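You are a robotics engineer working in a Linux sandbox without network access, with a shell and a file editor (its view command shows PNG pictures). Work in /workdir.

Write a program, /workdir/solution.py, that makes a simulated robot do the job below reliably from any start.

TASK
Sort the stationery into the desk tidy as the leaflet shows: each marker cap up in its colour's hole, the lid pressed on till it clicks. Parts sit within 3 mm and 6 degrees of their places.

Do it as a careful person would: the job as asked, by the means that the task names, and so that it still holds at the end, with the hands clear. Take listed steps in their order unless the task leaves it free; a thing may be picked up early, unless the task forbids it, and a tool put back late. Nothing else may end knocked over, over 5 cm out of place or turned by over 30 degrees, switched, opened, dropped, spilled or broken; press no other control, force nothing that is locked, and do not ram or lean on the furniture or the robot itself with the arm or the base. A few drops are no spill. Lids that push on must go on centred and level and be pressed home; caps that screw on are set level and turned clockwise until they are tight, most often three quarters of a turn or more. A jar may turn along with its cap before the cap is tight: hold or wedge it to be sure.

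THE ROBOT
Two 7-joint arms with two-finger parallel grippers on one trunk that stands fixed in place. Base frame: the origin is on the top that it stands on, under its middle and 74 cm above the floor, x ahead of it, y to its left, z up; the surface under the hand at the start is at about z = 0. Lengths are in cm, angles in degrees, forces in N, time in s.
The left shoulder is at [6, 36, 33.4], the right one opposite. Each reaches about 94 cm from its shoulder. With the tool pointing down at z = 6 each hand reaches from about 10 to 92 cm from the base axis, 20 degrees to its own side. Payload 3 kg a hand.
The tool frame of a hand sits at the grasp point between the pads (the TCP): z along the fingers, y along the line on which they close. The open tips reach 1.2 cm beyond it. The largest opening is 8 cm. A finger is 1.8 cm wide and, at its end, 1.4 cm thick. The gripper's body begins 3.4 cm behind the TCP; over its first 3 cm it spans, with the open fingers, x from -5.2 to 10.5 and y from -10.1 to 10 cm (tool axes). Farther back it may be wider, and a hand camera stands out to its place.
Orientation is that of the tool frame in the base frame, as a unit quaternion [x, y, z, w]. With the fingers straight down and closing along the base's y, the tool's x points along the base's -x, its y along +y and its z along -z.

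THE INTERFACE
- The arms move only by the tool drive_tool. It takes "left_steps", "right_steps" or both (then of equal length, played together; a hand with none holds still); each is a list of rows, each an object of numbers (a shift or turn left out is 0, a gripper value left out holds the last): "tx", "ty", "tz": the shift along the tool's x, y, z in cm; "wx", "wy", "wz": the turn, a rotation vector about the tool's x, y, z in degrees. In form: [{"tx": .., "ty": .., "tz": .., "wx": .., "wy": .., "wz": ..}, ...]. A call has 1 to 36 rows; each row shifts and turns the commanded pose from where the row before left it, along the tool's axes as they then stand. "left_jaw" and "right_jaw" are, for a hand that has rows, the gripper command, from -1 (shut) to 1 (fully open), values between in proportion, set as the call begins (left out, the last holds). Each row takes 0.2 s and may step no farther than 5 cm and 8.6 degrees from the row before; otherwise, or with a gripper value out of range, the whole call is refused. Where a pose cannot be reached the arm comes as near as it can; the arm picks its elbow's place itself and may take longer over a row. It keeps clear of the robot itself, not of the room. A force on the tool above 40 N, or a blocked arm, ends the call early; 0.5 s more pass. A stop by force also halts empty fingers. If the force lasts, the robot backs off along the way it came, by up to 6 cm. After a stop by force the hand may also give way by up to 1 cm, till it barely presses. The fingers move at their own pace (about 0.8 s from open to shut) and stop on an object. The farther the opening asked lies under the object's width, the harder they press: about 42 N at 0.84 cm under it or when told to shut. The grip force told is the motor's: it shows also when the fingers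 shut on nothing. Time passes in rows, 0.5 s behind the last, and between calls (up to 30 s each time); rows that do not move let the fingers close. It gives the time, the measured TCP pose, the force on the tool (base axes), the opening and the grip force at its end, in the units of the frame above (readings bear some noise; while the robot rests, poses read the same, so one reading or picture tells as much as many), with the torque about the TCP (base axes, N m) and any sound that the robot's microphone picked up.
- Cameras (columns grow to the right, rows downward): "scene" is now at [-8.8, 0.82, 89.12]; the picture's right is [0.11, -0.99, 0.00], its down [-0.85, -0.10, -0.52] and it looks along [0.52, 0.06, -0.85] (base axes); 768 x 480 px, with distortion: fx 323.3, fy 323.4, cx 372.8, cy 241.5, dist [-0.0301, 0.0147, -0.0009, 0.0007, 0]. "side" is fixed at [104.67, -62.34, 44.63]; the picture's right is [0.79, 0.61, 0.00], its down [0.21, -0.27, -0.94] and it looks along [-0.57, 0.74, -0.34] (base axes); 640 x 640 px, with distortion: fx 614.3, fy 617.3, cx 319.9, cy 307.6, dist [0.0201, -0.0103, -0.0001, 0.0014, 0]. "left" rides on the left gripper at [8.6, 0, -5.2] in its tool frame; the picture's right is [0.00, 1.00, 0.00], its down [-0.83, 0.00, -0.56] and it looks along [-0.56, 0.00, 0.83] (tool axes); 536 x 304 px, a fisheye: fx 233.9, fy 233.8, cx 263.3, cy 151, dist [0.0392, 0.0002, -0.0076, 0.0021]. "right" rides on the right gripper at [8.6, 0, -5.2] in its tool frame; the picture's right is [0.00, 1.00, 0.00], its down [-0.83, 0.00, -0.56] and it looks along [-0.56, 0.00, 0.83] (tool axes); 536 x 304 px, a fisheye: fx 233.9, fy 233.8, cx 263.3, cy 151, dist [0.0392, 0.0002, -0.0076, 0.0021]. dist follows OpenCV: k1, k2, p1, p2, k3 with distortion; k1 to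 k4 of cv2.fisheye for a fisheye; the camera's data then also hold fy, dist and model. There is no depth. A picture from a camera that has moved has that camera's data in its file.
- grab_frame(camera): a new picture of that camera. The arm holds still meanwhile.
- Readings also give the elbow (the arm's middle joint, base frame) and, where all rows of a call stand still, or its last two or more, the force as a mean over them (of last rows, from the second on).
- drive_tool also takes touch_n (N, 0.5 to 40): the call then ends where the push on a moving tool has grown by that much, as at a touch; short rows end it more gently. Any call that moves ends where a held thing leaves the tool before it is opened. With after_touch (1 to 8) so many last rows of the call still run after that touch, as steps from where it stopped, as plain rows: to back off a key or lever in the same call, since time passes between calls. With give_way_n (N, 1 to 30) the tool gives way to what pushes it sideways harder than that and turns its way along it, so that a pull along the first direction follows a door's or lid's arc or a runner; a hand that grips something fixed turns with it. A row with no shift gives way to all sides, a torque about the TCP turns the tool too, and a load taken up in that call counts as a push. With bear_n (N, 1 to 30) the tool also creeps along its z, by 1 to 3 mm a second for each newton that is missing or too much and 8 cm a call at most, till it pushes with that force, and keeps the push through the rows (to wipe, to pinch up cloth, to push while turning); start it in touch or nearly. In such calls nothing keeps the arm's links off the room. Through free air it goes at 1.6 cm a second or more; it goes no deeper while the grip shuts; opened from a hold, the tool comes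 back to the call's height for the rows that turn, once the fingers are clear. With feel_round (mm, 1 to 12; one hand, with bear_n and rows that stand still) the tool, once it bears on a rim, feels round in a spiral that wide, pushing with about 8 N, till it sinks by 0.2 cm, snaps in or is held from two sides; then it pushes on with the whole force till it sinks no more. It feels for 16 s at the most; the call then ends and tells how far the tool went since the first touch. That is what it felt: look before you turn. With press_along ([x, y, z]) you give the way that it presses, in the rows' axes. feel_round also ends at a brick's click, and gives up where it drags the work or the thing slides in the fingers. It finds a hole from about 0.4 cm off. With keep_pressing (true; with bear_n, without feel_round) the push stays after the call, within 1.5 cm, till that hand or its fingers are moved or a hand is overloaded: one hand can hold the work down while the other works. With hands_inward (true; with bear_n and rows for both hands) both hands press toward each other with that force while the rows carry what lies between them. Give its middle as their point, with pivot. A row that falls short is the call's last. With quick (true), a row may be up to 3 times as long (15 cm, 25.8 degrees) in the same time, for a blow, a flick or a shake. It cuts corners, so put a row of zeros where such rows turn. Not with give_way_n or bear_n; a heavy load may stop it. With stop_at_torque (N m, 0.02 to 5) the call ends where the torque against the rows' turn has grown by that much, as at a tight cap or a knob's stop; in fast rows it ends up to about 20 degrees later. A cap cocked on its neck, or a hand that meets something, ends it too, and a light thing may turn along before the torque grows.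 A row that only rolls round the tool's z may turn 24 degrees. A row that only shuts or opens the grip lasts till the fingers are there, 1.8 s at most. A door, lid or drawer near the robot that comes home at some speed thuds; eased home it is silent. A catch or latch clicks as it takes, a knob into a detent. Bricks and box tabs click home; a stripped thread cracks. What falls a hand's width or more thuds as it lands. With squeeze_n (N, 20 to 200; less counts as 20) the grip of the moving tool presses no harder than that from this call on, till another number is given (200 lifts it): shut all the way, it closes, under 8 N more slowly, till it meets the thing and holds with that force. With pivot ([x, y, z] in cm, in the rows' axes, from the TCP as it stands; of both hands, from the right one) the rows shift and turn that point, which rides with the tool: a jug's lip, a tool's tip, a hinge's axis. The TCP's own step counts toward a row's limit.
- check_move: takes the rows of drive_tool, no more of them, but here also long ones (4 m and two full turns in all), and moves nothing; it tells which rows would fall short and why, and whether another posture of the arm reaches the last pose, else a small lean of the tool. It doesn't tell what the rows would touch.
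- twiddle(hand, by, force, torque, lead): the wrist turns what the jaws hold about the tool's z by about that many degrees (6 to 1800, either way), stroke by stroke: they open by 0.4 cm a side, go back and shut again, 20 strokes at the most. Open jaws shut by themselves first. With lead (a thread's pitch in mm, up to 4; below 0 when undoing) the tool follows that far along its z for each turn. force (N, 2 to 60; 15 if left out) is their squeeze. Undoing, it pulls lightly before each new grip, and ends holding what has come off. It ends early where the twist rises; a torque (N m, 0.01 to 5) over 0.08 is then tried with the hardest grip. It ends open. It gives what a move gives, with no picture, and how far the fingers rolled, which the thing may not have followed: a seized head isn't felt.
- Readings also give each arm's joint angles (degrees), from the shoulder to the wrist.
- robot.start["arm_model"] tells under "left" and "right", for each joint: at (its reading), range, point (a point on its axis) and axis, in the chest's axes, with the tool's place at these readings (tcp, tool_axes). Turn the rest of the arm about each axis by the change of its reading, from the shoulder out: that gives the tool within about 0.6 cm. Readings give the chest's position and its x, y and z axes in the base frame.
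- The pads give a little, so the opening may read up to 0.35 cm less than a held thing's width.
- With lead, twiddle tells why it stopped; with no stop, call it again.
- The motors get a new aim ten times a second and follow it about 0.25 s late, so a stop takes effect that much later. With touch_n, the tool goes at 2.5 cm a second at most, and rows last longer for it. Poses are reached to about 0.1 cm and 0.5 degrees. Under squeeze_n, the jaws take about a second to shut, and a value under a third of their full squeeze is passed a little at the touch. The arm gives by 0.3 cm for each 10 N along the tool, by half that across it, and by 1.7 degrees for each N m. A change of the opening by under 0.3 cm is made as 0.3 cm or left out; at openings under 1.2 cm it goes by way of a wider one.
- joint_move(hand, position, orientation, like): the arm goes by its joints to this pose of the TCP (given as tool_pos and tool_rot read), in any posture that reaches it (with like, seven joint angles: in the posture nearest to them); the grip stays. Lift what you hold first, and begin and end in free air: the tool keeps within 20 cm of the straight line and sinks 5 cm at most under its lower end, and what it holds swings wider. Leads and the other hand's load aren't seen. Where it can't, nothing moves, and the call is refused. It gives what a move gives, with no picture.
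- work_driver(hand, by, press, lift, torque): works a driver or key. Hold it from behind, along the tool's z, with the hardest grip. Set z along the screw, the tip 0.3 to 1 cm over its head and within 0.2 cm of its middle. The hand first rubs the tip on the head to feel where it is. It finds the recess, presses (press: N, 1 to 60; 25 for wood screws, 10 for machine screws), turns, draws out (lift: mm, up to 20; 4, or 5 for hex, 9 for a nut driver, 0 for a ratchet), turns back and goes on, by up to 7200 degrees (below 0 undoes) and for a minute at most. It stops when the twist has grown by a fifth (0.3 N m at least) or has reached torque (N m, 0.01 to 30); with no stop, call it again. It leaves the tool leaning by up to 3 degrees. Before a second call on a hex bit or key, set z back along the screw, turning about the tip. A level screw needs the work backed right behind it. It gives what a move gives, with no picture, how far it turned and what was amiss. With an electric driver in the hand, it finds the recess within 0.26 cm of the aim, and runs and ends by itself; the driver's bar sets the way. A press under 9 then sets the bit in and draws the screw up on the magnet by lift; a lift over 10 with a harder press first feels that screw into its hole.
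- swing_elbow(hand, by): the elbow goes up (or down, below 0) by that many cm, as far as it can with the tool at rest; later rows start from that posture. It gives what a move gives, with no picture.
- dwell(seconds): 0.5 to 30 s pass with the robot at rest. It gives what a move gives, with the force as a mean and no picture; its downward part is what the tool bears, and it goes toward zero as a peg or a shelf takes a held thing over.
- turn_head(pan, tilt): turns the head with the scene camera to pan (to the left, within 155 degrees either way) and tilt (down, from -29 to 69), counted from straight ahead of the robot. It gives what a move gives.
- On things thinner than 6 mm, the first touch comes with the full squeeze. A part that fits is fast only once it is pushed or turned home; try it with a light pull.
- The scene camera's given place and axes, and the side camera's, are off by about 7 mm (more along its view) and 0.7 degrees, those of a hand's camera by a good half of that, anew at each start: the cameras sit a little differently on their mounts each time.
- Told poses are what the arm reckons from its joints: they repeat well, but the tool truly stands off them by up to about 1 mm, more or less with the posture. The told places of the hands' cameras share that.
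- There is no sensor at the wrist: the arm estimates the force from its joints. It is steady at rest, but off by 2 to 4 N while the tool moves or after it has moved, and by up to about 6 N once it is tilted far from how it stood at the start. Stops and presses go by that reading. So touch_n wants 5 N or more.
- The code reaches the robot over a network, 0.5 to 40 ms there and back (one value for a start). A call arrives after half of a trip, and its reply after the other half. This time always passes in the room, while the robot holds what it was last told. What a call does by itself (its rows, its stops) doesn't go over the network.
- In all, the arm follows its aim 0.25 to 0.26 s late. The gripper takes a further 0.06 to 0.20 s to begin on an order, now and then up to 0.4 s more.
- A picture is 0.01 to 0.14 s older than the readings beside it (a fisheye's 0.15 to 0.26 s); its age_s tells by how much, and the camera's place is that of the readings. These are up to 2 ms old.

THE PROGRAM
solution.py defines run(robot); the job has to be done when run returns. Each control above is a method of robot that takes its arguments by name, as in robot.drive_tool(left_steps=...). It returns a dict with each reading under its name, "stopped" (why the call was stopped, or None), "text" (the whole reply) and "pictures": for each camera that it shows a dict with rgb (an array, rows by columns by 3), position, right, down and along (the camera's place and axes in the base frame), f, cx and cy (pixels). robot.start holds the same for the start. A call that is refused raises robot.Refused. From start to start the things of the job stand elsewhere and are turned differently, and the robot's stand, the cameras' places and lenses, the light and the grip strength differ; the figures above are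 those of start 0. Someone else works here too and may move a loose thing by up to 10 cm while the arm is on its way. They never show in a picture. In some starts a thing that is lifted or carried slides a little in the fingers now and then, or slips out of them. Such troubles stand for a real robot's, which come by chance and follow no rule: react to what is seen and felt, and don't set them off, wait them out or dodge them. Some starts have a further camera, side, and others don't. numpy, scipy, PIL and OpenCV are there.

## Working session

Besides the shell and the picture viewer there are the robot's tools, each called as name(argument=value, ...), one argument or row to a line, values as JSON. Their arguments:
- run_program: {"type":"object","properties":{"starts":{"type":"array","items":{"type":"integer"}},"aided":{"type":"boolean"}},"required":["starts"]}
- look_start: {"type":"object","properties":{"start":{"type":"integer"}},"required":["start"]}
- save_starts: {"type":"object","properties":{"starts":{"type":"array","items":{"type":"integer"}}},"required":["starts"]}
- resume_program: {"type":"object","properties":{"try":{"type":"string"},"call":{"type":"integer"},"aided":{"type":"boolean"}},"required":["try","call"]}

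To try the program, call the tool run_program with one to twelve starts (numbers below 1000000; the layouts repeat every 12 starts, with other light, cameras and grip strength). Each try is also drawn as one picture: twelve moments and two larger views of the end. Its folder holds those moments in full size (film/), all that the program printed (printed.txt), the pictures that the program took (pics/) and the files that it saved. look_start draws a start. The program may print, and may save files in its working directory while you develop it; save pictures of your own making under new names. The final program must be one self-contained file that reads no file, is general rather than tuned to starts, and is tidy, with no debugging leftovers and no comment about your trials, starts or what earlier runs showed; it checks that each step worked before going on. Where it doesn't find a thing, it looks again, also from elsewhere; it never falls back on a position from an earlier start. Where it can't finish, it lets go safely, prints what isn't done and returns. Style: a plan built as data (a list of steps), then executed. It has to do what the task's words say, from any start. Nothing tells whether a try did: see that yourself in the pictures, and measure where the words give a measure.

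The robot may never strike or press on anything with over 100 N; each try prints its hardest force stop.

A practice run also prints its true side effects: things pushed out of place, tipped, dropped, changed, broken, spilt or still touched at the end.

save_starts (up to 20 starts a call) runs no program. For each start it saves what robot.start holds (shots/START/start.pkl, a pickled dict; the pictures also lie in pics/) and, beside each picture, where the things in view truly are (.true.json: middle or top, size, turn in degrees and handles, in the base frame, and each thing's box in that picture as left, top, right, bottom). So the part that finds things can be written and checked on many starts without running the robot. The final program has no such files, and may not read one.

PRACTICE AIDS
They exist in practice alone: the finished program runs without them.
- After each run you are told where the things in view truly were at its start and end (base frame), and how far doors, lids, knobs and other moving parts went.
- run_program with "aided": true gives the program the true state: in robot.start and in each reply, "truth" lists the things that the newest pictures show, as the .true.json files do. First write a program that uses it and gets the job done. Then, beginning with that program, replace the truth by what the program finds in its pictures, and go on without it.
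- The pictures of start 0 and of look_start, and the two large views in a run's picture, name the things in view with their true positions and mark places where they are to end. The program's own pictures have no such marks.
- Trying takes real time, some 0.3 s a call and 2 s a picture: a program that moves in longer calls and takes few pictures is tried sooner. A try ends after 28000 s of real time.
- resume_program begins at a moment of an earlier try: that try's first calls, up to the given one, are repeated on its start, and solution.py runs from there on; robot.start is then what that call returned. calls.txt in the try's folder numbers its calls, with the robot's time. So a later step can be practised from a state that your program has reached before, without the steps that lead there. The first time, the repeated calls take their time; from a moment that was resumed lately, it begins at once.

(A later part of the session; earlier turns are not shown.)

```bash
cd /workdir && sed -n 1,290p src/50_job.py
```

```text
# ---------------------------------------------------------------- carrying it out

CLOSE = spread(0.1, 0.08, 0.15, 0.15)
HELD = np.r_[0.08, 0.02, 0.05, np.radians([0.7, 0.15, 0.15])]
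SLID = np.r_[0.5, 0.02, 0.5, np.radians([0.7, 7, 0.3])]
BACK, AWAY = shift(z=-7), shift(z=-14)
MEETING = 56, 0, 34
HAND_OVER, DRAG = 16, 50  # what it costs to pass a thing to the other hand, and to drag it into the open first
ROUNDS, ATTEMPTS = 3, 4


class Job:
    def __init__(self, robot):
        self.robot, self.room = robot, Room()
        self.hands = [Hand(robot, side) for side in HALVES]
        self.busy, self.shunned, self.done = self.hands[0], [], set()

    # ------------------------------------------------------------ moving

    def other(self, hand):
        return self.hands[hand is self.hands[0]]

    def park(self, hand):
        place = shift(57, 3 + 48 * hand.sign, 32) @ DOWN
        if gap(hand.pose, place)[0] > 1:
            self.travel(hand, place)

    def use(self, hand):
        """Make room for a hand: the other one goes aside."""
        self.busy = self.other(hand)
        self.park(self.busy)
        self.busy = hand

    def route(self, hand, goal):
        """The lowest way to a pose that is clear: straight up, over by the joints, straight down."""
        final = hand.chain.posture(goal)
        if final is None:
            raise Trouble("a pose is out of reach")
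        load = (hand.load, hand.load.grip) if hand.load else ()
        hull = np.vstack([hand_body(8)[1], *([apply(hand.load.grip, hand.load.shape.hull)] if load else [])])
        ways, (low, top) = [], sorted([hand.pose[2, 3], goal[2, 3]])
        for height in [*np.arange(top, 48, 2.5), *np.arange(top - 2.5, low, -2.5)]:
            ends = [shift(z=max(0, height - pose[2, 3])) @ pose for pose in (hand.pose, goal)]
            first, last = hand.chain.solve(ends[0], hand.joints, 8), hand.chain.solve(ends[1], final)
            if first is None:
                first = hand.chain.solve(ends[0], hand.joints)
            if first is None or last is None:
                continue
            postures = np.linspace(first, last, 2 + int(np.abs(last - first).max() / 4))
            poses = [ends[0], *(hand.chain.pose(joints) for joints in postures[1:-1]), ends[1]]
            room = min(min(self.room.clearance(pose, hand.opening, *load), self.room.elbow_room(hand.chain.limbs(joints)) + 1,
                           apply(pose, hull)[:, 2].min() - 4.5) for pose, joints in zip(poses, postures))
            ways.append((room, poses, last))
            if room > 2:
                break
        if not ways:
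            raise Trouble("there is no way to a pose")
        return max(ways, key=lambda way: way[0])[1:]

    def travel(self, hand, goal):
        poses, joints = self.route(hand, goal)
        hand.drive(poses[:1], 2.5, rest=0)
        hand.drive(poses[1:-1:2] + poses[-1:], 3.0 if hand.load else 4.0)
        if np.abs(hand.joints - joints).max() > 30 or gap(hand.pose, poses[-1])[0] > 1:
            high = shift(z=max(0, (34 if hand.load else 26) - poses[-1][2, 3])) @ poses[-1]
            hand.drive([shift(z=high[2, 3] - hand.pose[2, 3]) @ hand.pose])
            hand.repose(high, joints)
        hand.drive([goal], 2.0, rest=2)

    # ------------------------------------------------------------ looking

    def look_from(self, hand, pose, opening):
        self.use(hand)
        self.travel(hand, pose)
        if abs(hand.opening - opening) > 0.3:
            hand.jaws(opening)
        return hand.picture()

    def sweep(self):
        """Pictures of the whole bench: those from straight above, and the others."""
        above, aslant = [], []
        for hand in self.hands:
            for x, y, yaw, pitch, distance in SURVEY:
                pose = hand.aim((x, HALVES[hand.side] + hand.sign * y, 0), hand.sign * yaw, pitch, distance)
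                if hand.chain.posture(pose) is not None and not hand.load:
                    (aslant if yaw else above).append(self.look_from(hand, pose, 8))
        return above, aslant

    def circle(self, point, distance=24, pitch=22):
        """Pictures of a place from three sides; the less the pitch, the more aslant."""
        hand, views = min(self.hands, key=lambda hand: (hand.load is not None, abs(HALVES[hand.side] - point[1]))), []
        for yaw in (0, -80, -160):
            poses = (hand.aim(point, hand.sign * yaw, pitch, distance + more) for more in range(0, 13, 2))
            pose = next((pose for pose in poses if self.room.clearance(pose, 8) > 1 and self.effort(hand, pose) < 10), None)
            if pose is not None:
                views.append(self.look_from(hand, pose, 8))
        if not views:
            raise Trouble("a place can't be looked at")
        return views

    def behold(self, point, top):
        """Close pictures of a place in the tidy from three sides, trued on the tidy after it has been trued on them."""
        views, base = self.circle([*point[:2], top], 17, 22 if top < 8 else 0), self.room["base"]
        with self.room.as_one(base):
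            self.room.refine(base, views, spread(0.2, 0.005, 0.05, 0.7))
        for view in views:
            self.room.align(view, self.room.tidy(), CLOSE, CLOSE)
        return views

    def confirm(self, thing, chart):
        """Search a chart for a thing and look from close by where it seems to be; True if it is there."""
        fits = [(SURE, None, thing.shape)]
        for thing.pose, thing.shape in self.room.hunt(thing, chart):
            views = self.circle(thing.middle, 20)
            self.room.refine(thing, views, FREE)
            height = thing.middle[2] - apply(thing.shape.rests[0], thing.shape.middle)[2]
            merit = self.room.rest(thing, views, shift(z=min(FLOORS, key=lambda z: abs(z - height))))
            fits.append((merit, thing.pose, thing.shape))
            if merit > PLAIN:
                break
        _, thing.pose, thing.shape = max(fits, key=lambda fit: fit[0])
        return thing.pose is not None

    def find(self, thing, near=None, views=None):
        """Look for a thing: round a place if there is one, else or then all over the bench."""
        if near is not None and self.confirm(thing, Chart.around(views or self.circle([*near[:2], 2]), near)):
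            return
        if not self.confirm(thing, Chart(sum(self.sweep(), []), *BEYOND)):
            raise Trouble(f"the {thing.name} isn't to be seen")

    def review(self, point, views):
        """Find anew the tidy and the loose things round a place, where pictures no longer show them as they were."""
        base = self.room["base"]
        with self.room.as_one(base):
            if self.room.upset(base, views):
                self.room.search(base, Chart.around(views, base.middle), [shift(z=BOARD)], LEVEL)
        for thing in (self.room[step.thing] for step in PLAN):
            loose = thing.pose is not None and not thing.hand and not thing.parent
            if loose and np.linalg.norm(thing.middle[:2] - point[:2]) < 18 and self.room.upset(thing, views):
                before = thing.pose, thing.shape
                thing.pose, thing.shape = next(iter(self.room.hunt(thing, Chart.around(views, thing.middle))), before)

    # ------------------------------------------------------------ choosing

    def seats(self, step):
        """The poses in which a thing is in its place."""
        parent = self.room[step.parent].like(self.room["base"].pose)
        return [parent @ step.place @ spin for spin in self.room[step.thing].shape.spins]

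    def seat_like(self, step, pose):
        return min(self.seats(step), key=lambda seat: gap(seat, pose)[1])

    def error(self, step):
        """How far a thing is from its place, and by what angle."""
        thing = self.room[step.thing]
        seat = self.seat_like(step, thing.pose)
        angle = lean(inverse(seat) @ thing.pose) if thing.shape.turns > 4 else gap(seat, thing.pose)[1]
        return np.linalg.norm(step.weights * (apply(inverse(seat), thing.middle) - thing.shape.middle)), angle

    def headroom(self, step, tool, grasp):
        """How far above a pose the hand has to stay to be clear, shut and opened, and how clear it is on its way down."""
        height, least, skip = step.depth + 1, 5.0, [self.room[step.thing]]
        for lower in np.linspace(height, 0, 1 + int(height / (0.1 if step.fall else 1.0))):
            room = min(self.room.clearance(shift(z=lower) @ tool, opening, skip=skip) for opening in (grasp.width, grasp.loose))
            if room < 0.13:
                break
            height, least = lower, min(least, room)
        return height, least

    def effort(self, hand, tool):
        joints = hand.chain.posture(tool)
        if joints is None or hand.chain.margin(joints) < 4:
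            return np.inf
        room = self.room.elbow_room(hand.chain.limbs(joints))
        return hand.chain.effort(joints) + 2 * max(0, 2 - room) + 20 * (room < 0)

    def ways_in(self, step, hand, grasp, grip):
        """What each way of setting a held thing in its place costs, and the seat that it ends in."""
        ways, skip = [], [self.room[step.thing]]
        for count, seat in enumerate(self.seats(step) if grasp.direct else ()):
            tool = seat @ inverse(grip)
            if self.room.clearance(shift(z=step.fall) @ tool, grasp.loose, skip=skip) > 0 and self.effort(hand, tool) < np.inf:
                height, room = self.headroom(step, tool, grasp)
                if height <= step.fall:
                    ways.append((self.effort(hand, tool) + height + (0 if height else 2 * max(0, 1 - room)), count))
        return ways

    def second_grasp(self, step, giver, held, grip):
        """The best grasp in which the other hand can take a thing over and set it in, if there is one."""
        taker, costs = self.other(giver), {}
        for grasp in step.grasps:
            if grasp.direct and grasp.width:
                poses = (shift(z=out) @ grip @ grasp.pose @ shift(z=-back) for out, back in ((0, 0), (0, 3), (0, 8), (3, 0), (8, 0)))
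                room = min(apart(hand_body(held.loose), hand_body(grasp.wide), pose) for pose in poses)
                if room > 0.8:
                    costs[grasp] = grasp.cost + 3 * max(0, 3 - room) + 2.5 * self.shunned.count((taker, grasp))
        return next((grasp for grasp in sorted(costs, key=costs.get) if self.way_cost(step, taker, grasp) < 18), None)

    def way_cost(self, step, hand, grasp):
        return min(self.ways_in(step, hand, grasp, inverse(grasp.pose)), default=[np.inf])[0]

    def nearly(self, step):
        return np.less(self.error(step), (1.3, 25)).all()

    def choose(self, step):
        """The hand and the grasp that suit a step best."""
        thing, starts, best = self.room[step.thing], [], (np.inf, None, None)
        floor, drag = min(thing.foot, BOARD) - 0.15, 0 if self.nearly(step) else DRAG
        for grasp in step.grasps:
            tool = thing.pose @ grasp.pose
            if tool[2, 2] < (0.3 if grasp.width else -0.9) and apply(tool, hand_body(grasp.wide)[1])[:, 2].min() > floor:
                further = HAND_OVER * (not grasp.direct) if grasp.width else drag
                starts.append((grasp.cost + 4 * (1 + tool[2, 2]) + further, grasp, tool))
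        for least, grasp, tool in sorted(starts, key=lambda start: start[0]):
            if least > best[0]:
                break
            room = min(self.room.clearance(tool @ shift(z=-back), grasp.wide, skip=[thing]) for back in (0.2, 0.6, 2, 4.5, 7))
            for hand in self.hands if room > 0 else ():
                cost = least + self.effort(hand, tool) + 5 * max(0, 0.8 - room) + 2.5 * self.shunned.count((hand, grasp))
                if grasp.width and cost < best[0]:
                    way, handed = self.way_cost(step, hand, grasp), cost + HAND_OVER * grasp.direct
                    movable = way == np.inf and handed < best[0] and self.second_grasp(step, hand, grasp, inverse(grasp.pose))
                    cost = handed if movable else cost + way
                best = min(best, (cost, hand, grasp), key=lambda choice: choice[0])
        if best[1] is None:
            raise Trouble(f"there is no way to take the {thing.name} to its place")
        return best[1:]

    def meeting(self, tools):
        """The pose in front of the robot in which both hands reach a thing best; each tool is given in the thing's frame."""
        across = turning(sum(hand.sign * apply(tool, -20 * Z) for hand, tool in tools.items()), Y)
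        middle = np.mean([tool[:3, 3] for tool in tools.values()], 0)
        poses = [shift(*MEETING) @ turn(Y, angle) @ across @ shift(*-middle) for angle in range(0, 360, 20)]
        return min(poses, key=lambda pose: sum(self.effort(hand, pose @ tool @ back) for hand, tool in tools.items() for back in (shift(), AWAY)))

    def vantage(self, hand, tool, sights):
        """Of the poses from which a hand may look, the easiest and clearest; a load held by its side goes out of the way."""
        def cost(sight):
            room = self.room.clearance(tool @ sight, hand.opening, hand.load, hand.load.grip)
            return self.effort(hand, tool @ sight) - room - sight[1, 3] * hand.load.grip[1, 3] / 4

        return tool @ min(sights, key=cost)

    # ------------------------------------------------------------ handling

    def approach(self, step):
        """Bring a hand to where it sees the thing ahead of its fingers; gives the hand and the pose in which it takes it."""
        thing = self.room[step.thing]
        for _ in range(4):
            if thing.pose is None:
                self.find(thing)
            views = self.circle(thing.middle, 20) if step.wary else []
            hand, grasp = self.choose(step)
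            self.use(hand)
            hand.grasp, middle, before = grasp, thing.middle, thing.pose
            views.append(self.look_from(hand, before @ grasp.pose @ BACK, grasp.wide))
            if grasp.width and not self.room.search(thing, Chart.around(views, middle, 13), [thing.stand], LEVEL):
                self.find(thing, middle)
                continue
            thing.pose = thing.like(before)
            if np.less(gap(before, thing.pose), (0.8, 6)).all():
                return hand, thing.pose @ grasp.pose
        raise Trouble(f"the {thing.name} isn't where it was seen")

    def pick(self, step, hand, tool):
        thing, grasp = self.room[step.thing], hand.grasp
        hand.drive([tool @ shift(z=-2.5)], 2.0)
        hand.settle(tool @ shift(z=-2.5))
        grounded = apply(tool, [0, 0, 1.2])[2] < thing.foot + 0.15
        if hand.feel(tool @ shift(z=0.3 * grounded), 0.3) and thing.middle[2] > thing.foot + 0.3:
            hand.drive([hand.pose @ shift(z=-0.1)])
        short = apply(inverse(hand.pose), tool[:3, 3])[2]
        if short < 0.5:
            hand.jaws(0)
        if short >= 0.5 or not hand.holds():
            hand.back_off(grasp.wide)
            raise Trouble(f"the fingers didn't get hold of the {thing.name}")
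        way = (step.depth + 1.5) * thing.pose[:3, 2] if self.error(step)[0] < 1.5 else 5 * Z
        thing.grip = thing.first_grip = shift(z=short) @ inverse(grasp.pose)
        thing.origin = thing.pose
        thing.hand, thing.parent, hand.load = hand, None, thing
        hand.drive([shift(*1.2 * unit(way)) @ hand.pose], 0.4, rest=0)
        hand.drive([shift(*way) @ hand.pose], 1.5)

    def slide(self, step, hand, tool):
        """With the shut fingertips on its top, set right a thing that lies a little off its place, or drag it into the open."""
        thing = self.room[step.thing]
        goal = self.seat_like(step, thing.pose) if self.nearly(step) else self.room.way_out(thing) @ thing.pose
        hand.settle(tool @ shift(z=-1))
        if hand.feel(tool @ shift(z=0.5), 0.1):
```

```bash
cd /workdir && sed -n 290,540p src/50_job.py
```

```text
        if hand.feel(tool @ shift(z=0.5), 0.1):
            hand.drive([], rest=4, bear_n=7)
            hand.drive([goal @ inverse(thing.pose) @ hand.pose], max(0.05, gap(goal, thing.pose)[0] / 25), rest=2, bear_n=7)
            thing.pose = goal
        hand.back_off(0)
        if not self.nearly(step):
            self.find(thing, thing.middle)

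    def hand_over(self, step):
        """Pass a thing to the other hand, which takes it so that it can set it in."""
        thing = self.room[step.thing]
        giver, taker = thing.hand, self.other(thing.hand)
        taker.grasp = self.second_grasp(step, giver, giver.grasp, thing.grip)
        if taker.grasp is None:
            self.give_up(giver, "can't be set in as it was held")
        tools = {taker: taker.grasp.pose, giver: inverse(thing.grip)}
        meeting = self.meeting(tools)
        self.use(giver)
        for hand in (giver, taker):
            self.travel(hand, meeting @ tools[hand] @ AWAY)
        giver.drive([meeting @ tools[giver]], 2.0, rest=3)
        tool = giver.pose @ thing.grip @ taker.grasp.pose
        try:
            taker.drive([tool @ shift(z=-3)], 1.5, opening=taker.grasp.wide)
            taker.settle(tool @ shift(z=-3))
            taker.feel(tool, 0.3)
            taker.jaws(0)
            if not taker.holds():
                raise Trouble(f"the other hand didn't get hold of the {thing.name}")
            thing.grip = thing.first_grip = inverse(taker.pose) @ tool @ inverse(taker.grasp.pose)
            thing.hand, taker.load, giver.load, self.busy = taker, thing, None, taker
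        finally:
            empty = self.other(thing.hand)
            empty.back_off(empty.grasp.loose)
            empty.drive([empty.pose @ BACK], 2.0)
        upright = DOWN @ thing.grip
        thing.origin = shift(*apply(thing.origin, thing.shape.middle)[:2], BOARD - apply(upright, thing.shape.hull)[:, 2].min()) @ upright

    def line_up(self, step, hand, drift, bumped):
        """See how the thing sits in the hand and where its place is; gives the drift of the arm from that place."""
        thing, parent, view, fits = hand.load, self.room[step.parent], hand.picture(drift), []
        firm = HELD * (0.3 if step.wary else 1, 1, 1, 1, 1, 1)
        for doubt, favour in ((firm, 0.03 if bumped else 0.25), (SLID, 0)):
            thing.grip = thing.first_grip
            self.room.refine(thing, [view], doubt)
            edges = self.room.support(thing, [view])[0]
            fits.append((edges + favour, edges, thing.grip))
        _, edges, thing.grip = max(fits, key=lambda fit: fit[0])
        if edges < 0.4 and self.lay_loose(thing):
            thing.grip = thing.first_grip
            self.give_up(hand, "doesn't sit in the hand as it should")
        self.room.align(view, self.room.tidy(), CLOSE, CLOSE)
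        edges, _, counts = np.transpose([self.room.support(part, [view]) for part in self.room.tidy()])
        if counts.sum() > 2 * ENOUGH and np.average(edges, weights=counts) < 0.55:
            raise Trouble("the tidy isn't where it was")
        before = parent.pose
        if self.room.support(parent, [view])[2] > ENOUGH:
            self.room.fit({parent: spread(0.03, 0.005, 0.05, 0.2)}, [view], [parent], (3, 2))
        seen, parent.pose = parent.pose, before
        return view.drift @ seen @ inverse(before)

    def put(self, step):
        thing = self.room[step.thing]
        if not self.ways_in(step, thing.hand, thing.hand.grasp, thing.grip):
            self.hand_over(step)
        hand, hover, thing.shape = thing.hand, shift(z=max(step.depth, step.fall) + 1), SHAPES[thing.name]
        ways = self.ways_in(step, hand, hand.grasp, thing.grip)
        if not ways:
            self.give_up(hand, "can't be set in as it was held")
        seat = self.seats(step)[min(ways)[1]]
        self.use(hand)
        for entry in step.entries:
            self.travel(hand, self.vantage(hand, hover @ seat @ inverse(thing.grip), step.sights))
            drift = shift()
            for _ in range(2):
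                drift = self.line_up(step, hand, drift, entry is not step.entries[0])
                tools = [drift @ seat @ pose @ inverse(thing.grip) for pose in entry]
                hand.settle(hover @ tools[-1])
            height, hand.clicked = min(self.headroom(step, seat @ inverse(thing.grip), hand.grasp)[0], step.fall), False
            if self.lower(step, hand, tools, height) and (not step.press or hand.press()):
                hand.drop()
                thing.pose = seat
                return hand.back_off(hand.grasp.loose)
            hand.drive([hover @ tools[-1]], 1.0, rest=2)
        if self.lay_loose(thing):
            self.give_up(hand, "doesn't go in")
        raise Trouble(f"the {thing.name} doesn't go in")

    def lower(self, step, hand, tools, height):
        """Lower a thing into its place, or to a height above it; False if it is held up."""
        *way, tool = tools
        if way:
            hand.drive(way[:1], 0.5, rest=2)
            if hand.feel(way[1], 0.2):
                return False
            hand.drive(way[2:], 0.15, rest=2)
        if height:
            touched = hand.feel(shift(z=height) @ tool, 0.3)
        else:
            touched = step.depth > 2 and hand.feel(shift(z=1) @ tool, 0.4)
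            touched = touched or hand.feel(shift(z=-0.25) @ tool, 0.2)
        return not touched or hand.pose[2, 3] - tool[2, 3] < (height + 0.3 if height else min(0.7, step.depth / 2))

    def lay_loose(self, thing):
        """Whether a thing was taken from the bare board or bench, where it can be laid again."""
        return apply(thing.origin, thing.shape.hull)[:, 2].min() < BOARD + 0.25

    def give_up(self, hand, why):
        """Put the load back, to take it anew."""
        name = hand.load.name
        self.put_back(hand)
        raise Trouble(f"the {name} {why}")

    def put_back(self, hand):
        """Set the load down where it was taken from."""
        thing = hand.load
        tool = thing.origin @ inverse(thing.grip)
        self.use(hand)
        self.travel(hand, shift(z=3) @ tool)
        self.set_down(hand, shift(z=-0.3) @ tool)

    def set_down(self, hand, tool):
        hand.feel(tool)
        hand.drop()
        hand.back_off(hand.grasp.loose)

    def seated(self, step, views, slack=0.3):
        """Whether the pictures show a thing in its place; one that has room there may lie off it by the slack."""
        thing = self.room[step.thing]
        thing.parent, thing.shape = None, SHAPES[thing.name]
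        self.room.refine(thing, views, spread(0.2, 0.2, 1.5, 2))
        merit = self.room.rest(thing, views, self.seats(step)[0], [shift()], 0.15)
        distance, angle = self.error(step)
        if merit < SURE or distance > (0.4 if step.snug else slack) or angle > 4:
            return False
        if step.snug:
            thing.pose = blend(self.seat_like(step, thing.pose), thing.pose, 0.5)
        thing.parent = self.room[step.parent]
        return True

    def inspect(self, step, slack):
        """Make sure that a thing is in its place; if it isn't, find where it is."""
        thing = self.room[step.thing]
        views = self.behold(thing.middle, apply(thing.pose, thing.shape.hull)[:, 2].max())
        if self.seated(step, views, slack):
            return True
        print(f"{step.thing}: not in its place")
        if self.room.merit(thing, views) < SURE + 0.1 and self.room.refine(thing, views, spread(0.5, 0.5, 5, 6)) < SURE + 0.1:
            self.find(thing, thing.middle, views)
        return False

    def recover(self, step):
        """After a trouble: get the hand clear and look round the place anew, first for what has fallen."""
        hand, thing = self.busy, self.room[step.thing]
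        hand.drive([], rest=3)
        lost = hand.load and not hand.holds()
        if lost:
            hand.drop()
            hand.jaws(hand.grasp.loose)
        hand.drive([shift(z=5) @ hand.pose], 1.5)
        if self.room["base"].pose is None:
            return
        near = (self.room["base"] if thing.hand or thing.pose is None else thing).middle
        if lost:
            thing.pose = None
        views = self.circle([*near[:2], 2])
        found = lost and self.confirm(thing, Chart.around(views, near))
        self.review(near, views)
        if lost and not found:
            self.find(thing, near, views)

    def do(self, step):
        """Carry out one step; True if its thing is seen in its place after it."""
        thing, troubled = self.room[step.thing], False
        for attempt in range(ATTEMPTS + 1):
            try:
                if troubled:
                    self.recover(step)
                troubled = False
                if self.room["base"].pose is None:
                    self.room.survey(*self.sweep())
                if self.room["base"].pose is None:
                    raise Trouble("the base isn't to be seen")
                if not thing.hand:
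                    if thing.pose is not None and self.error(step)[0] < 0.5 and self.inspect(step, min(0.3, 0.17 + 0.04 * attempt)):
                        return True
                    if attempt == ATTEMPTS:
                        break
                    hand, tool = self.approach(step)
                    (self.pick if hand.grasp.width else self.slide)(step, hand, tool)
                if thing.hand:
                    self.put(step)
            except Trouble as trouble:
                print(f"{step.thing}: {trouble}")
                self.shunned.append((self.busy, self.busy.grasp))
                troubled = True
        return False

    def complete(self, stage):
        """Carry out the steps of a stage; one that fails is tried again after the others."""
        steps = [step for step in PLAN if step.stage == stage]
        for step in ROUNDS * steps:
            if step not in self.done and self.do(step):
                self.done.add(step)
        return self.done.issuperset(steps)

    def recheck(self, stage):
        """Look again at the things of a stage, and do over what has been upset."""
        steps, views = [step for step in PLAN if step.stage == stage], []
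        with contextlib.suppress(Trouble):
            views = self.behold(self.room[steps[0].parent].middle, 14)
        for step in steps:
            before = self.room[step.thing].pose
            if not self.seated(step, views):
                self.room[step.thing].pose = before
                self.done.remove(step)
        return self.complete(stage)

    def finish(self):
        """Let go of what is still held, and take both hands away."""
        for hand in self.hands:
            with contextlib.suppress(Trouble):
                if hand.load:
                    self.put_back(hand)
            with contextlib.suppress(Trouble):
                if hand.load:
                    self.set_down(hand, shift(z=-hand.pose[2, 3]) @ hand.pose)
            with contextlib.suppress(Trouble):
                self.park(hand)

    def run(self):
        try:
            for stage, earlier in {step.stage: step.recheck for step in PLAN}.items():
                if not self.complete(stage) or earlier and not self.recheck(earlier):
                    break
        finally:
            self.finish()
            left = [step.thing for step in PLAN if step not in self.done]
            print("Not done: " + ", ".join(left) if left else "Everything is in its place.")


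def run(robot):
    Job(robot).run()
```

```bash
cd /workdir && ls runs | tail -20 && cat dev/wrap.py dev/drop.py dev/t22.py dev/t30.py dev/drops.py dev/st.py
```

```text
018_start144
018_start145
018_start146
018_start148
018_start154
018_start155
019_start154
019_start157
019_start160
019_start161
020_start154
020_start157
020_start160
020_start161
021_start162
021_start163
022_start164
022_start165
022_start166
022_start167


# ======================================================================== practice log
import time as _time, pickle as _pickle, traceback as _tb
np.set_printoptions(precision=2, suppress=True, linewidth=220)
_log = open('log.txt', 'w'); _S = dict(truth={}, t=0, calls=0, pic=0, all={})
def L(*a): print('%4d %6.1f' % (_S['calls'], _S['t']), *a, file=_log, flush=True)
def _fmt(T): return 'None' if T is None else '%s y%.1f l%.1f' % (T[:3, 3].round(2), heading(T), lean(T))
_NAMES = {'bamboo base':'base','mesh pot':'pot','marker grid':'grid','frosted case':'case','frosted lid':'lid','slotted block':'holder','big pink clip':'pink clip','big green clip':'green clip','memo block':'block','divider':'divider'}
def _truth(thing):
    c = [t for t in _S['truth'] if (_NAMES.get(t['name'], t['name'].replace(' flipchart', '')) in (thing.name, thing.name.split()[-1]))]
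    if not c or (thing.pose is None and not thing.hand): return ''
    P = thing.hand.pose @ thing.grip if thing.hand else thing.pose
    m = apply(P, thing.shape.middle - ([0, 0, .3] if 'clip' in thing.name else 0))
    t = min(c, key=lambda t: np.linalg.norm(m - t['centre'])); per = 360 / thing.shape.turns if 'marker' not in thing.name else 360
    return 'TRUE d%s dy%.1f tilt%s' % ((m - t['centre']).round(2), (heading(P) - t['yaw'] + per / 2) % per - per / 2, t['tilt'])
class _Robot:
    def __init__(s, r): s.r = r; s.start = r.start; s.Refused = r.Refused
    def __getattr__(s, n):
        def f(**k):
            r = getattr(s.r, n)(**k); _S['calls'] += 1; _S['t'] = r.get('time', _S['t'])
            if n == 'grab_frame' and 'truth' in r: _S['truth'] = r['truth']
            if n == 'joint_move': L('   joint_move', k['hand'], np.array(k['like']))
            heard = [l for l in r['text'].split('\n') if l.startswith('heard')]
            if r.get('stopped') or heard:
                h = 'left' if 'left_steps' in k or k.get('hand') == 'left' else 'right'
                L('   stop', 'touch' if 'asked' in (r.get('stopped') or '') else (r.get('stopped') or '')[:160], heard, r.get(h + '_tool_pos'), r.get(h + '_wrist_force'), r.get(h + '_opening'), r.get(h + '_joint angles') if 'asked' not in (r.get('stopped') or 'asked') else '')
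            return r
        return f
def _wrap(cls, name, after=None, before=None):
    f = getattr(cls, name)
    def g(s, *a, **k):
        if before: before(s, *a, **k)
        r = f(s, *a, **k)
        if after: after(s, r, *a, **k)
        return r
    setattr(cls, name, g)
def _overlay(room, v, name, things=None):
    im = cv2.resize(np.clip(v.image * 1.15, 0, 255).astype(np.uint8)[..., ::-1], None, fx=1.5, fy=1.5, interpolation=cv2.INTER_CUBIC)
    for s in room.sights([v], things or room.known(), 3):
        for p, m, t in zip(s.pixel, *s.misses()):
            q = np.rint((p + .5) * 1.5 - .5).astype(int); im[q[1]:q[1] + 2, q[0]:q[0] + 2] = (0, 255, 0) if t > .3 and abs(m) < 1.2 else (0, 255, 255) if t > .3 else (0, 0, 255)
    cv2.imwrite('o%03d_%s.jpg' % (_S['calls'], name.replace(' ', '')), im)
_states = []
def _pic(s, r, *a):
    _S['view'] = r; room = _S['job'].room
    _states.append(dict(call=_S['calls'], side=s.side, opening=s.opening, mount=s.mount, tool=s.pose, truth=_S['truth'], step=_S.get('step'),
        things={n: (t.pose, t.hand and t.hand.side, t.grip, t.first_grip, t.parent and t.parent.name) for n, t in room.things.items()}))
_wrap(Hand, 'picture', _pic)
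_wrap(Hand, 'jaws', lambda s, r, o: L('   jaws', o, s.opening, s.pose[:3, 3]))
def _tr(s, r, t, *a): _S['trials'] = [(round(float(x[0]), 2), round(float(x[1]), 2)) for x in r]
_wrap(Room, 'trials', _tr)
_wrap(Room, 'search', lambda s, r, t, *a, **k: L('  search', t.name, r, _fmt(t.pose), _S['trials'][:6], _truth(t)))
_wrap(Room, 'hunt', lambda s, r, t, *a, **k: L('  hunt', t.name, [(apply(p, h.middle).round(1), round(lean(p))) for p, h in r], sorted(_S['trials'])[::-1][:1]))
_wrap(Job, 'confirm', lambda s, r, t, c: (L('  confirm', t.name, r, _fmt(t.pose), _truth(t)), _overlay(s.room, _S['view'], 'confirm' + t.name)))
_wrap(Job, 'hand_over', lambda s, r, st: L(' handed over', s.busy.side, s.busy.grasp.pose[:3, 3], s.busy.grasp.pose[:3, 2], s.busy.pose[:3, 3]), lambda s, st: L(' hand over'))
_wrap(Job, 'slide', lambda s, r, st, h, t: L(' slid', _fmt(s.room[st.thing].pose)))
_D = [1, 1, 1, 57, 57, 57]
_wrap(Room, 'survey', lambda s, r, a, b: ([L('mount', v.hand.side, to_twist(v.hand.mount) * _D) for v in (a[0], a[-1])], [L('  found', t.name, _fmt(t.pose), '' if t.pose is None else round(s.merit(t, a + b), 2), _truth(t)) for t in s.things.values()]))
_wrap(Job, 'choose', lambda s, r, st, *a: L(' choose', st.thing, r[0].side, st.grasps.index(r[1]), r[1].pose[:3, 3], r[1].width, 'tilt %.0f' % (180 - lean(s.room[st.thing].pose @ r[1].pose)), r[0].chain.posture(s.room[st.thing].pose @ r[1].pose).round()))
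_wrap(Job, 'route', lambda s, r, h, g: _S.update(route=r))
_wrap(Job, 'travel', lambda s, r, h, g: L('   travel', h.side, g[:3, 3], 'via %.0f' % _S['route'][0][-1][2, 3], h.joints.round().astype(int), 'dev %d' % np.abs(h.joints - h.chain.posture(g)).max(), 'elbow %.1f' % s.room.elbow_room(h.chain.limbs(h.joints))))
_wrap(Job, 'approach', lambda s, r, st, *a: (L(' approach', _fmt(s.room[st.thing].pose), to_twist(_S['view'].offset) * _D, _truth(s.room[st.thing])), _overlay(s.room, _S['view'], 'pre' + st.thing)))
def _lu(s, dr, st, hand, *a):
    t = hand.load; p = s.room[st.parent]; r = _S['view']; at = shift(*t.pose[:3, 3]) if 0 else shift(*p.middle); _states[-1].update(drift=dr, fitted=t.grip)
    L('  line_up grip', to_twist(t.grip @ hand.grasp.pose) * _D, np.round(s.room.support(t, [r]), 2), _truth(t), '| parent', np.round(s.room.support(p, [r]), 2), _truth(p), 'drift', to_twist(inverse(at) @ dr @ at) * _D); _overlay(s.room, r, 'hover' + st.thing)
_wrap(Job, 'line_up', _lu)
_wrap(Job, 'lower', lambda s, r, st, h, tool, height: L('  lower', r, 'entry', len(tool), 'height %.2f' % height, h.pose[:3, 3] - tool[-1][:3, 3]))
_wrap(Job, 'error', lambda s, r, st: _S.update(err=r))
def _ins(s, r, st, views, *a):
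    t = s.room[st.thing]; L(' seated', st.thing, r, len(views), np.round(_S['err'], 2), to_twist(inverse(min(s.seats(st), key=lambda p: gap(p, t.pose)[1])) @ t.pose) * _D, np.round(s.room.support(t, views), 2), _truth(t))
    if views: _overlay(s.room, views[-1], 'done' + st.thing)
_wrap(Job, 'seated', _ins)
_wrap(Job, 'do', before=lambda s, st: (L('=====', st.thing), _S.update(step=st.thing)))
_print = print; _LIMIT = 8
def print(*a, **k):
    _print(*a, **k)
    if 'file' not in k:
        L('PRINT', *a); _S['prints'] = _S.get('prints', 0) + 1
        if _S['prints'] == _LIMIT: raise RuntimeError('enough')
def run(robot):
    t0 = _time.process_time()
    try: _S['job'] = Job(_Robot(robot)); _S['job'].run()
    except Exception: L(_tb.format_exc()); _print(_tb.format_exc()[-700:])
    _pickle.dump(_states, open('states.pkl', 'wb'))
    L('cpu', _time.process_time() - t0)


# ======================================================================== practice: let each thing fall once, on purpose
_LIMIT = 200
_WHICH = None; _STAGES = None; ROUNDS = 2; ATTEMPTS = 3
#SETTINGS
_dropped = set(); _drive = Hand.drive; _travel = Job.travel; _dice = None
def _dropping_travel(s, hand, goal):
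    global _dice
    name = hand.load and hand.load.name
    if not name or name in _dropped or (_WHICH and not any(w in name for w in _WHICH)): return _travel(s, hand, goal)
    _dice = _dice or np.random.default_rng(int(abs(s.robot.start['left_tool_pos'][0] * 1000 + s.robot.start['right_tool_pos'][1] * 77 + s.robot.start['pictures']['left']['rgb'].sum())))
    _dropped.add(name); poses, joints = s.route(hand, goal)
    way, at = [], hand.pose
    for p in poses:
        n = max(1, int(np.ceil(gap(at, p)[0] / 2.5))); way += [blend(at, p, (k + 1) / n) for k in range(n)]; at = p
    length = np.cumsum([gap(a, b)[0] for a, b in zip([hand.pose] + way, way)])
    k = min(int(np.searchsorted(length, _dice.uniform(0, 24))), len(way) - 1)
    if k: hand.drive(way[:k], 3.0, rest=0)
    L(' DROP', name, k, len(way), hand.pose[:3, 3])
    hand.drive(way[k:k + 2], 3.0, rest=3, opening=min(8, hand.grasp.width + 2.5))
    hand.jaws(0)
    raise Trouble('dropped on purpose')
Job.travel = _dropping_travel
def _run_all(s):
    for stage in _STAGES or range(1, 10):
        if not s.complete(stage):
            L(' FAILED', [st.thing for st in PLAN if st.stage == stage and st not in s.done])
            if stage in (1, 2, 4): break
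    s.finish(); print('left', [st.thing for st in PLAN if st not in s.done and st.stage in (_STAGES or range(10))])
Job.run = _run_all
_print0 = _print
_print = lambda *a, **k: _print0(*a, **k) if 'file' in k or a[0] == 'left' or 'Traceback' in str(a[0]) or 'File' in str(a[0]) else None
exec(open('/workdir/dev/fake.py').read())
def job_at(run,call):
    states=pickle.load(open('/workdir/runs/%s/states.pkl'%run,'rb')); st=min(states,key=lambda s:abs(s['call']-call))
    j=Job(R())
    for n,(pose,side,grip,first,parent) in st['things'].items():
        t=j.room[n]; t.pose=pose; t.parent=parent and j.room[parent]
    return j
if __name__=='__main__':
    j=job_at('018_start154',76); st=PLAN[0]; t=j.room['pot']; print(t.pose)
    for k,g in enumerate(st.grasps):
        tool=t.pose@g.pose
        room=min(j.room.clearance(tool@shift(z=-b),g.wide,skip=[t]) for b in (0,2,4.5,7))
        print(k,'room %.1f'%room,[(h.side,round(j.effort(h,tool),1),None if h.chain.posture(tool) is None else h.chain.posture(tool).round().astype(int).tolist(),round(min([w[0] for w in j.ways_in(st,h,g,inverse(g.pose))],default=99),1)) for h in j.hands])
    h=j.hands[0]; goal=t.pose@st.grasps[0].pose@BACK; f=h.chain.posture(goal); print(f)
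    for z in np.arange(goal[2,3],48,2.5): print(z,h.chain.solve(shift(z=z-goal[2,3])@goal,f))
__name__='x'
exec(open('/workdir/dev/drops.py').read())
pats=sys.argv[1].split(','); D=drops(*pats); which=[int(a) for a in sys.argv[2:]] or range(len(D)); ims=[]
if os.environ.get('PLAIN'): PLAIN=float(os.environ['PLAIN'])
for n in which:
    d=D[n]; tr=d['truth']; room=d['r'].room(d['ks'][0]); t=room[d['name']]; t.pose=t.hand=None
    vs=[d['r'].view(k) for k in d['ks'][:3]]; t0=time.time(); near=d['near']
    ok=room.hunt(t,Chart(vs,near[:2]-18,near[:2]+18),FLOORS)
    T=sorted(room.last_trials,key=lambda x:-x[0]); out=[]
    for x in T:
        m=apply(x[2],x[3].middle)
        if all(np.linalg.norm(m-o[0])>.5 or abs(lean(x[2])-o[1])>8 for o in out): out.append((m,lean(x[2]),x[0],x[1]))
    print(n,d['name'],ok,'%.0fs'%(time.time()-t0),tr and 'tilt%d'%tr['tilt'],' | '.join('%.1f l%.0f r%.2f m%.2f'%(np.linalg.norm(o[0]-tr['centre']) if tr else -1,*o[1:]) for o in out[:3]),flush=True)
    if ok: ims+=[crop(room,v,t,half=75,S=2) for v in vs]
    if ok: pickle.dump((t.pose,t.shape is not SHAPES[t.name]),open('/tmp/drop_%s_%d.pkl'%(d['run'],d['call']),'wb'))
if ims: tile(ims,6)
exec(open('/workdir/dev/st.py').read())
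import re
NM={'bamboo base':'base','mesh pot':'pot','marker grid':'grid','frosted case':'case','frosted lid':'lid','big pink clip':'pink clip','big green clip':'green clip','memo block':'block','divider':'divider'}
def drops(*pats):
    out=[]
    for pat in pats:
      for d in sorted(glob.glob('/workdir/runs/%s*/log.txt'%pat)):
        run=d.split('/')[-2]; r=Run(run); L=open(d).read().split('\n')
        for i,l in enumerate(L):
            if ' DROP ' not in l: continue
            name=re.search(r'DROP ([a-z ]+) \d',l).group(1); c0=int(l.split()[0]); c1=next(int(x.split()[0]) for x in L[i:] if ' search ' in x or ' hunt ' in x)
            ks=[k for k,s in enumerate(r.states) if c0<s['call']<=c1]; room=r.room(ks[0])
            later=[t for s in r.states[ks[0]:ks[0]+20] for t in s['truth'] if NM.get(t['name'],t['name'].replace(' flipchart','')) in (name,name.split()[-1])]
            twin=[t for t in room.known() if t.name!=name and t.name.split()[-1]==name.split()[-1] and 'marker' not in name and 'clip' not in name]
            near=np.array([float(x) for x in re.search(r'\[([^\]]*)\]',l).group(1).split()])
            later=[t for t in later if not twin or np.linalg.norm(twin[0].middle-t['centre'])>0.8]
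            tr=later[0] if later else None
            out.append(dict(r=r,run=run,name=name,ks=ks,truth=tr,near=near,call=c0))
    return out
if __name__=='__main__':
    ims=[]
    for n,d in enumerate(drops(*sys.argv[1:])):
        t=d['truth']
        if not t or (t['tilt'] in(0,5,180) and t['centre'][2]<2.4 and n!=12) or n<5: continue
        print(n,d['name'],t['centre'],t['yaw'],t['tilt'])
        vs=[d['r'].view(k) for k in d['ks']]; P=[v.project(apply(inverse(v.camera),[t['centre']]))[0] for v in vs]
        i=int(np.argmin([np.linalg.norm(p-(268,130)) for p in P])); c=np.clip(P[i],(0,0),(535,303)).astype(int)
        im=cv2.copyMakeBorder(vs[i].rgb[...,::-1],100,100,100,100,0)[c[1]:c[1]+200,c[0]:c[0]+200]; im=np.clip(im*1.4,0,255).astype(np.uint8).copy()
        cv2.putText(im,'%d %s'%(n,d['name'][:12]),(3,12),0,.45,(0,255,255),1); ims.append(im)
    tile(ims,7)
exec(open('/workdir/dev/off.py').read())
class Run:
    def __init__(s,run):
        s.run='/workdir/runs/'+run; s.states=pickle.load(open(s.run+'/states.pkl','rb'))
        s.files=[f for f in sorted(glob.glob(s.run+'/pics/*.png'),key=lambda f:int(os.path.basename(f).split('_')[0])) if '/000_' not in f]
        assert len(s.files)==len(s.states),(len(s.files),len(s.states))
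        s.hs=hands()
    def view(s,k,mount=None):
        st=s.states[k]; h=s.hs[st['side']]; h.mount=st['mount'] if mount is None else mount
        v=mkview(s.files[k],s.hs,st['opening']); v.tool=st['tool']; h.pose=st['tool']; return v
    def room(s,k):
        room=Room()
        for n,(pose,side,grip,first,parent) in s.states[k]['things'].items():
            t=room[n]; t.pose=pose; t.hand=side and s.hs[side]; t.grip=grip; t.first_grip=first; t.parent=parent and room[parent]
        return room
    def at(s,call): return min(range(len(s.states)),key=lambda k:abs(s.states[k]['call']-call))
    def survey(s):
        n=sum(st['things']['base'][0] is None for st in s.states); mounts={st['side']:st['mount'] for st in s.states[n:]}
        return [s.view(k,mounts.get(s.states[k]['side'])) for k in range(n)], s.room(n)
def crop(room,v,t,at=None,half=50,S=5,things=None):
    c=v.project(apply(t.seen_from(v),[t.shape.middle if at is None else at]))[0].astype(int); B=half+200
    im=cv2.copyMakeBorder(v.rgb[...,::-1],B,B,B,B,0)[c[1]+200:c[1]+200+2*half,c[0]+200:c[0]+200+2*half]
    im=cv2.resize(im,None,fx=S,fy=S,interpolation=cv2.INTER_CUBIC); im=np.clip(im*1.4,0,255).astype(np.uint8)
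    for s in room.sights([v],things or [t],3):
        for p,m,tt in zip(s.pixel,*s.misses()):
            q=np.rint((p-c+half+.5)*S-.5).astype(int); cv2.circle(im,tuple(q.tolist()),2,(0,255,0) if tt>.3 and abs(m)<1 else (0,255,255) if tt>.3 else (255,0,255),-1)
    return im
def tile(ims,cols,out='/tmp/m.jpg'):
    while len(ims)%cols: ims.append(np.zeros_like(ims[0]))
    cv2.imwrite(out,np.vstack([np.hstack(ims[i:i+cols]) for i in range(0,len(ims),cols)]))
```

```bash
cd /workdir && for s in 165 167; do ls runs/022_*$s* | grep -i pot | head -30; done; head -c 5000 runs/022_*165*/printed.txt
```

```text
o068_prepot.jpg
o104_confirmpot.jpg
o116_confirmpot.jpg
o193_confirmpot.jpg
o282_confirmpot.jpg
o371_confirmpot.jpg
o462_confirmpot.jpg
o551_confirmpot.jpg
o068_prepot.jpg
o104_confirmpot.jpg
o141_confirmpot.jpg
o148_prepot.jpg
o183_prepot.jpg
o218_prepot.jpg
o283_confirmpot.jpg
o325_confirmpot.jpg
o402_confirmpot.jpg
o491_confirmpot.jpg
o496_prepot.jpg
left ['pot', 'grid', 'green marker', 'blue marker', 'red marker', 'black marker', 'case', 'first divider', 'second divider', 'first memo block', 'second memo block', 'pink clip', 'green clip', 'lid']
```

```bash
cd /workdir && grep -v -e travel -e found -e jaws runs/022_start165/log.txt | cut -c1-230 | head -30; echo; grep -v -e travel -e found -e jaws runs/022_start167/log.txt | cut -c1-230 | head -50
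python3 - <<'E'
import cv2,numpy as np
fs=['022_start165/o104_confirmpot.jpg','022_start165/o193_confirmpot.jpg','022_start167/o104_confirmpot.jpg','022_start167/o141_confirmpot.jpg']
ims=[cv2.imread('/workdir/runs/'+f) for f in fs]
cv2.imwrite('/tmp/m.jpg',np.vstack([np.hstack(ims[:2]),np.hstack(ims[2:])]))
E
```

```text
   0    0.0 ===== pot
  63   88.6 mount left [ 0.18 -0.47  0.03  0.34 -0.05  0.05]
  63   88.6 mount right [-0.02  0.02 -0.46  0.36 -0.15 -0.07]
  63   88.6  choose pot right 4 [3.63 0.   8.  ] 0.3 tilt 0 [ 22.   8.  10. 154.  -5.  18. -74.]
  68  126.7   search pot True [ 36.97 -14.45   0.9 ] y20.9 l0.0 [(1.39, 0.84), (1.34, 0.84), (0.69, 0.29), (0.69, 0.34)] TRUE d[-0.13  0.05  0.  ] dy-0.1 tilt0
  68  126.7  approach [ 36.97 -14.45   0.9 ] y20.9 l0.0 [0. 0. 0. 0. 0. 0.] TRUE d[-0.13  0.05  0.  ] dy-0.1 tilt0
  74  138.4  DROP pot 5 9 [45.61 -6.45 16.2 ]
  76  142.9 PRINT pot: dropped on purpose
  92  168.0   hunt pot [(array([34.2, -9.8,  4.5]), 89)] [(1.14, 0.73)]
 104  197.7   confirm pot False None 
 104  197.7   hunt pot [(array([34.2, -9.8,  4.5]), 89)] [(1.14, 0.73)]
 116  225.5   confirm pot False None 
 175  317.0    joint_move right [  32.74   10.98   13.48  126.59   -3.77   42.79 -121.25]
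 181  322.7   hunt pot [(array([34.3, -9.8,  4.7]), 91)] [(1.44, 0.84)]
 193  371.4   confirm pot False None 
 193  371.4 PRINT pot: the pot isn't to be seen
 270  487.8   hunt pot [(array([34.3, -9.8,  4.7]), 91)] [(1.42, 0.81)]
 282  537.1   confirm pot False None 
 282  537.1 PRINT pot: the pot isn't to be seen
 296  560.7 ===== pot
 359  654.9   hunt pot [(array([34.3, -9.9,  4.7]), 91)] [(1.42, 0.83)]
 371  704.4   confirm pot False None 
 371  704.4 PRINT pot: the pot isn't to be seen
 385  730.2    joint_move right [ 44.6   22.86  10.23 113.98 -37.85  43.62 -78.27]
 450  825.0   hunt pot [(array([34.3, -9.8,  4.7]), 91)] [(1.42, 0.82)]
 462  873.7   confirm pot False None 
 462  873.7 PRINT pot: the pot isn't to be seen
 539  991.2   hunt pot [(array([34.3, -9.8,  4.7]), 91)] [(1.42, 0.82)]
 551 1040.7   confirm pot False None 
 551 1040.7 PRINT pot: the pot isn't to be seen

   0    0.0 ===== pot
  63   90.4 mount left [ 0.09  0.07 -0.02 -0.71  0.19  0.37]
  63   90.4 mount right [ 0.59  0.41  1.19 -0.2  -0.58 -0.03]
  63   90.4  choose pot right 4 [3.63 0.   8.  ] 0.3 tilt 0 [ 26.   8.  11. 154.  -5.  18. -78.]
  68  127.2   search pot True [ 34.93 -12.09   0.92] y30.2 l0.1 [(1.42, 0.81), (1.37, 0.81), (0.7, 0.27), (0.84, 0.44)] TRUE d[-0.16  0.02  0.02] dy-0.8 tilt0
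  68  127.2  approach [ 34.93 -12.09   0.92] y30.2 l0.1 [0. 0. 0. 0. 0. 0.] TRUE d[-0.16  0.02  0.02] dy-0.8 tilt0
  74  139.4  DROP pot 10 11 [44.41 -0.95 15.8 ]
  76  143.1 PRINT pot: dropped on purpose
  92  168.2   hunt pot [(array([49.8, -0.5,  5.8]), 3)] [(1.16, 0.8)]
 104  198.6   confirm pot True [49.87 -0.42  0.9 ] y29.0 l0.0 TRUE d[-0.73 -0.32 -1.1 ] dy-0.0 tilt91
 104  198.6   hunt pot [(array([49.8, -0.5,  5.8]), 3)] [(1.16, 0.8)]
 104  198.6  choose pot left 5 [3.63 0.   8.  ] 0.3 tilt 3 [ 28.  26.   8. 122.  -9.  29. -18.]
 112  225.4   search pot False None [(1.08, 0.53), (1.03, 0.54), (1.01, 0.52), (1.08, 0.59)] 
 127  253.2    joint_move right [ 32.91  12.79   9.44 129.99 -41.22  33.6  -83.98]
 129  255.2   hunt pot [(array([49.8, -0.4,  5.6]), 1)] [(1.04, 0.71)]
 141  283.3   confirm pot True [49.62 -0.51  1.12] y28.8 l1.8 TRUE d[-0.85 -0.38 -0.88] dy-0.2 tilt91
 141  283.3  choose pot left 5 [3.63 0.   8.  ] 0.3 tilt 2 [ 27.  28.   9. 119.  -5.  35. -22.]
 148  300.2   search pot True [49.92 -0.57  1.12] y28.6 l1.8 [(1.2, 0.73), (1.01, 0.58), (1.07, 0.65), (1.14, 0.72)] TRUE d[-0.54 -0.44 -0.88] dy-0.4 tilt91
 148  300.2  approach [49.92 -0.57  1.12] y28.6 l1.8 [0. 0. 0. 0. 0. 0.] TRUE d[-0.54 -0.44 -0.88] dy-0.4 tilt91
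 155  308.8    stop touch [] [53.47, 1.21, 11.4] [0.6, -0.2, 1.3] 2.6 
 159  314.3 PRINT pot: the fingers didn't get hold of the pot
 176  342.2   hunt pot [(array([49.7, -0.4,  5.5]), 2)] [(1.07, 0.74)]
 176  342.2  choose pot left 0 [0.   3.63 8.  ] 0.3 tilt 2 [ 27.  29.   9. 118.  -5.  36. -22.]
 183  368.4   search pot True [49.83 -0.55  0.99] y-61.5 l2.4 [(1.12, 0.61), (1.02, 0.56), (1.06, 0.62), (1.05, 0.61)] TRUE d[-0.58 -0.48 -1.01] dy-0.5 tilt91
 183  368.4  approach [49.83 -0.55  0.99] y-61.5 l2.4 [0. 0. 0. 0. 0. 0.] TRUE d[-0.58 -0.48 -1.01] dy-0.5 tilt91
 190  376.8    stop touch [] [53.49, 1.19, 11.42] [-1.0, 0.4, 5.2] 2.6 
 194  382.3 PRINT pot: the fingers didn't get hold of the pot
 211  410.2   hunt pot [(array([49.6, -0.5,  5.6]), 1)] [(1.06, 0.71)]
 211  410.2 ===== pot
 211  410.2  choose pot left 3 [ 0.   -3.63  8.  ] 0.3 tilt 1 [ 27.  28.   9. 119.  -5.  34. -22.]
 218  439.1   search pot True [49.76 -0.47  1.07] y118.1 l1.5 [(1.13, 0.61), (1.09, 0.61), (1.1, 0.63), (1.1, 0.63)] TRUE d[-0.63 -0.32 -0.93] dy0.1 tilt91
 218  439.1  approach [49.76 -0.47  1.07] y118.1 l1.5 [0. 0. 0. 0. 0. 0.] TRUE d[-0.63 -0.32 -0.93] dy0.1 tilt91
 225  447.7    stop touch [] [53.32, 1.37, 11.41] [-1.0, -0.2, 2.1] 2.6 
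 229  453.3 PRINT pot: the fingers didn't get hold of the pot
 246  483.0    joint_move right [ 32.94  12.92   9.39 129.81 -41.18  33.63 -84.07]
 248  484.9   hunt pot [(array([49.6, -0.5,  5.6]), 178)] [(1.08, 0.74)]
 248  484.9  choose pot left 342 [0. 0. 1.] 7.55 tilt 2 [ 29.  26.  10. 122.  -6.  33. -19.]
 256  528.7   search pot False None [(0.92, 0.5), (0.93, 0.56), (0.93, 0.56), (0.86, 0.5)] 
 271  555.0   hunt pot [(array([50.5, -0. ,  5.6]), 1)] [(1.05, 0.72)]
 283  587.7   confirm pot True [49.53 -0.66  1.12] y27.7 l1.7 TRUE d[-0.86 -0.39 -0.88] dy-0.3 tilt91
 283  587.7  choose pot right 2 [ 0.   -3.63  8.  ] 0.3 tilt 2 [ 27.  25.   8. 124.  -6.  33.  12.]
 288  598.6   search pot False None [(0.92, 0.51), (0.88, 0.52), (0.9, 0.56), (0.88, 0.54)] 
 301  616.6   hunt pot [(array([49.6, -0.5,  5.5]), 1), (array([51.8,  0.7,  4.6]), 4)] [(1.02, 0.69)]
 325  667.8   confirm pot False None 
 384  761.6    joint_move right [  32.72   10.95   13.47  126.6    -3.75   42.8  -121.27]
 390  767.3   hunt pot [(array([50.4, -0.2,  6.5]), 90)] [(0.93, 0.6)]
 402  816.0   confirm pot False None 
 402  816.0 PRINT pot: the pot isn't to be seen
 479  935.3   hunt pot [(array([49.8, -0.5,  5.8]), 1)] [(0.96, 0.62)]
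 491  983.9   confirm pot True [49.46 -0.62  1.12] y27.7 l2.0 TRUE d[-0.89 -0.36 -0.88] dy-0.3 tilt91
```

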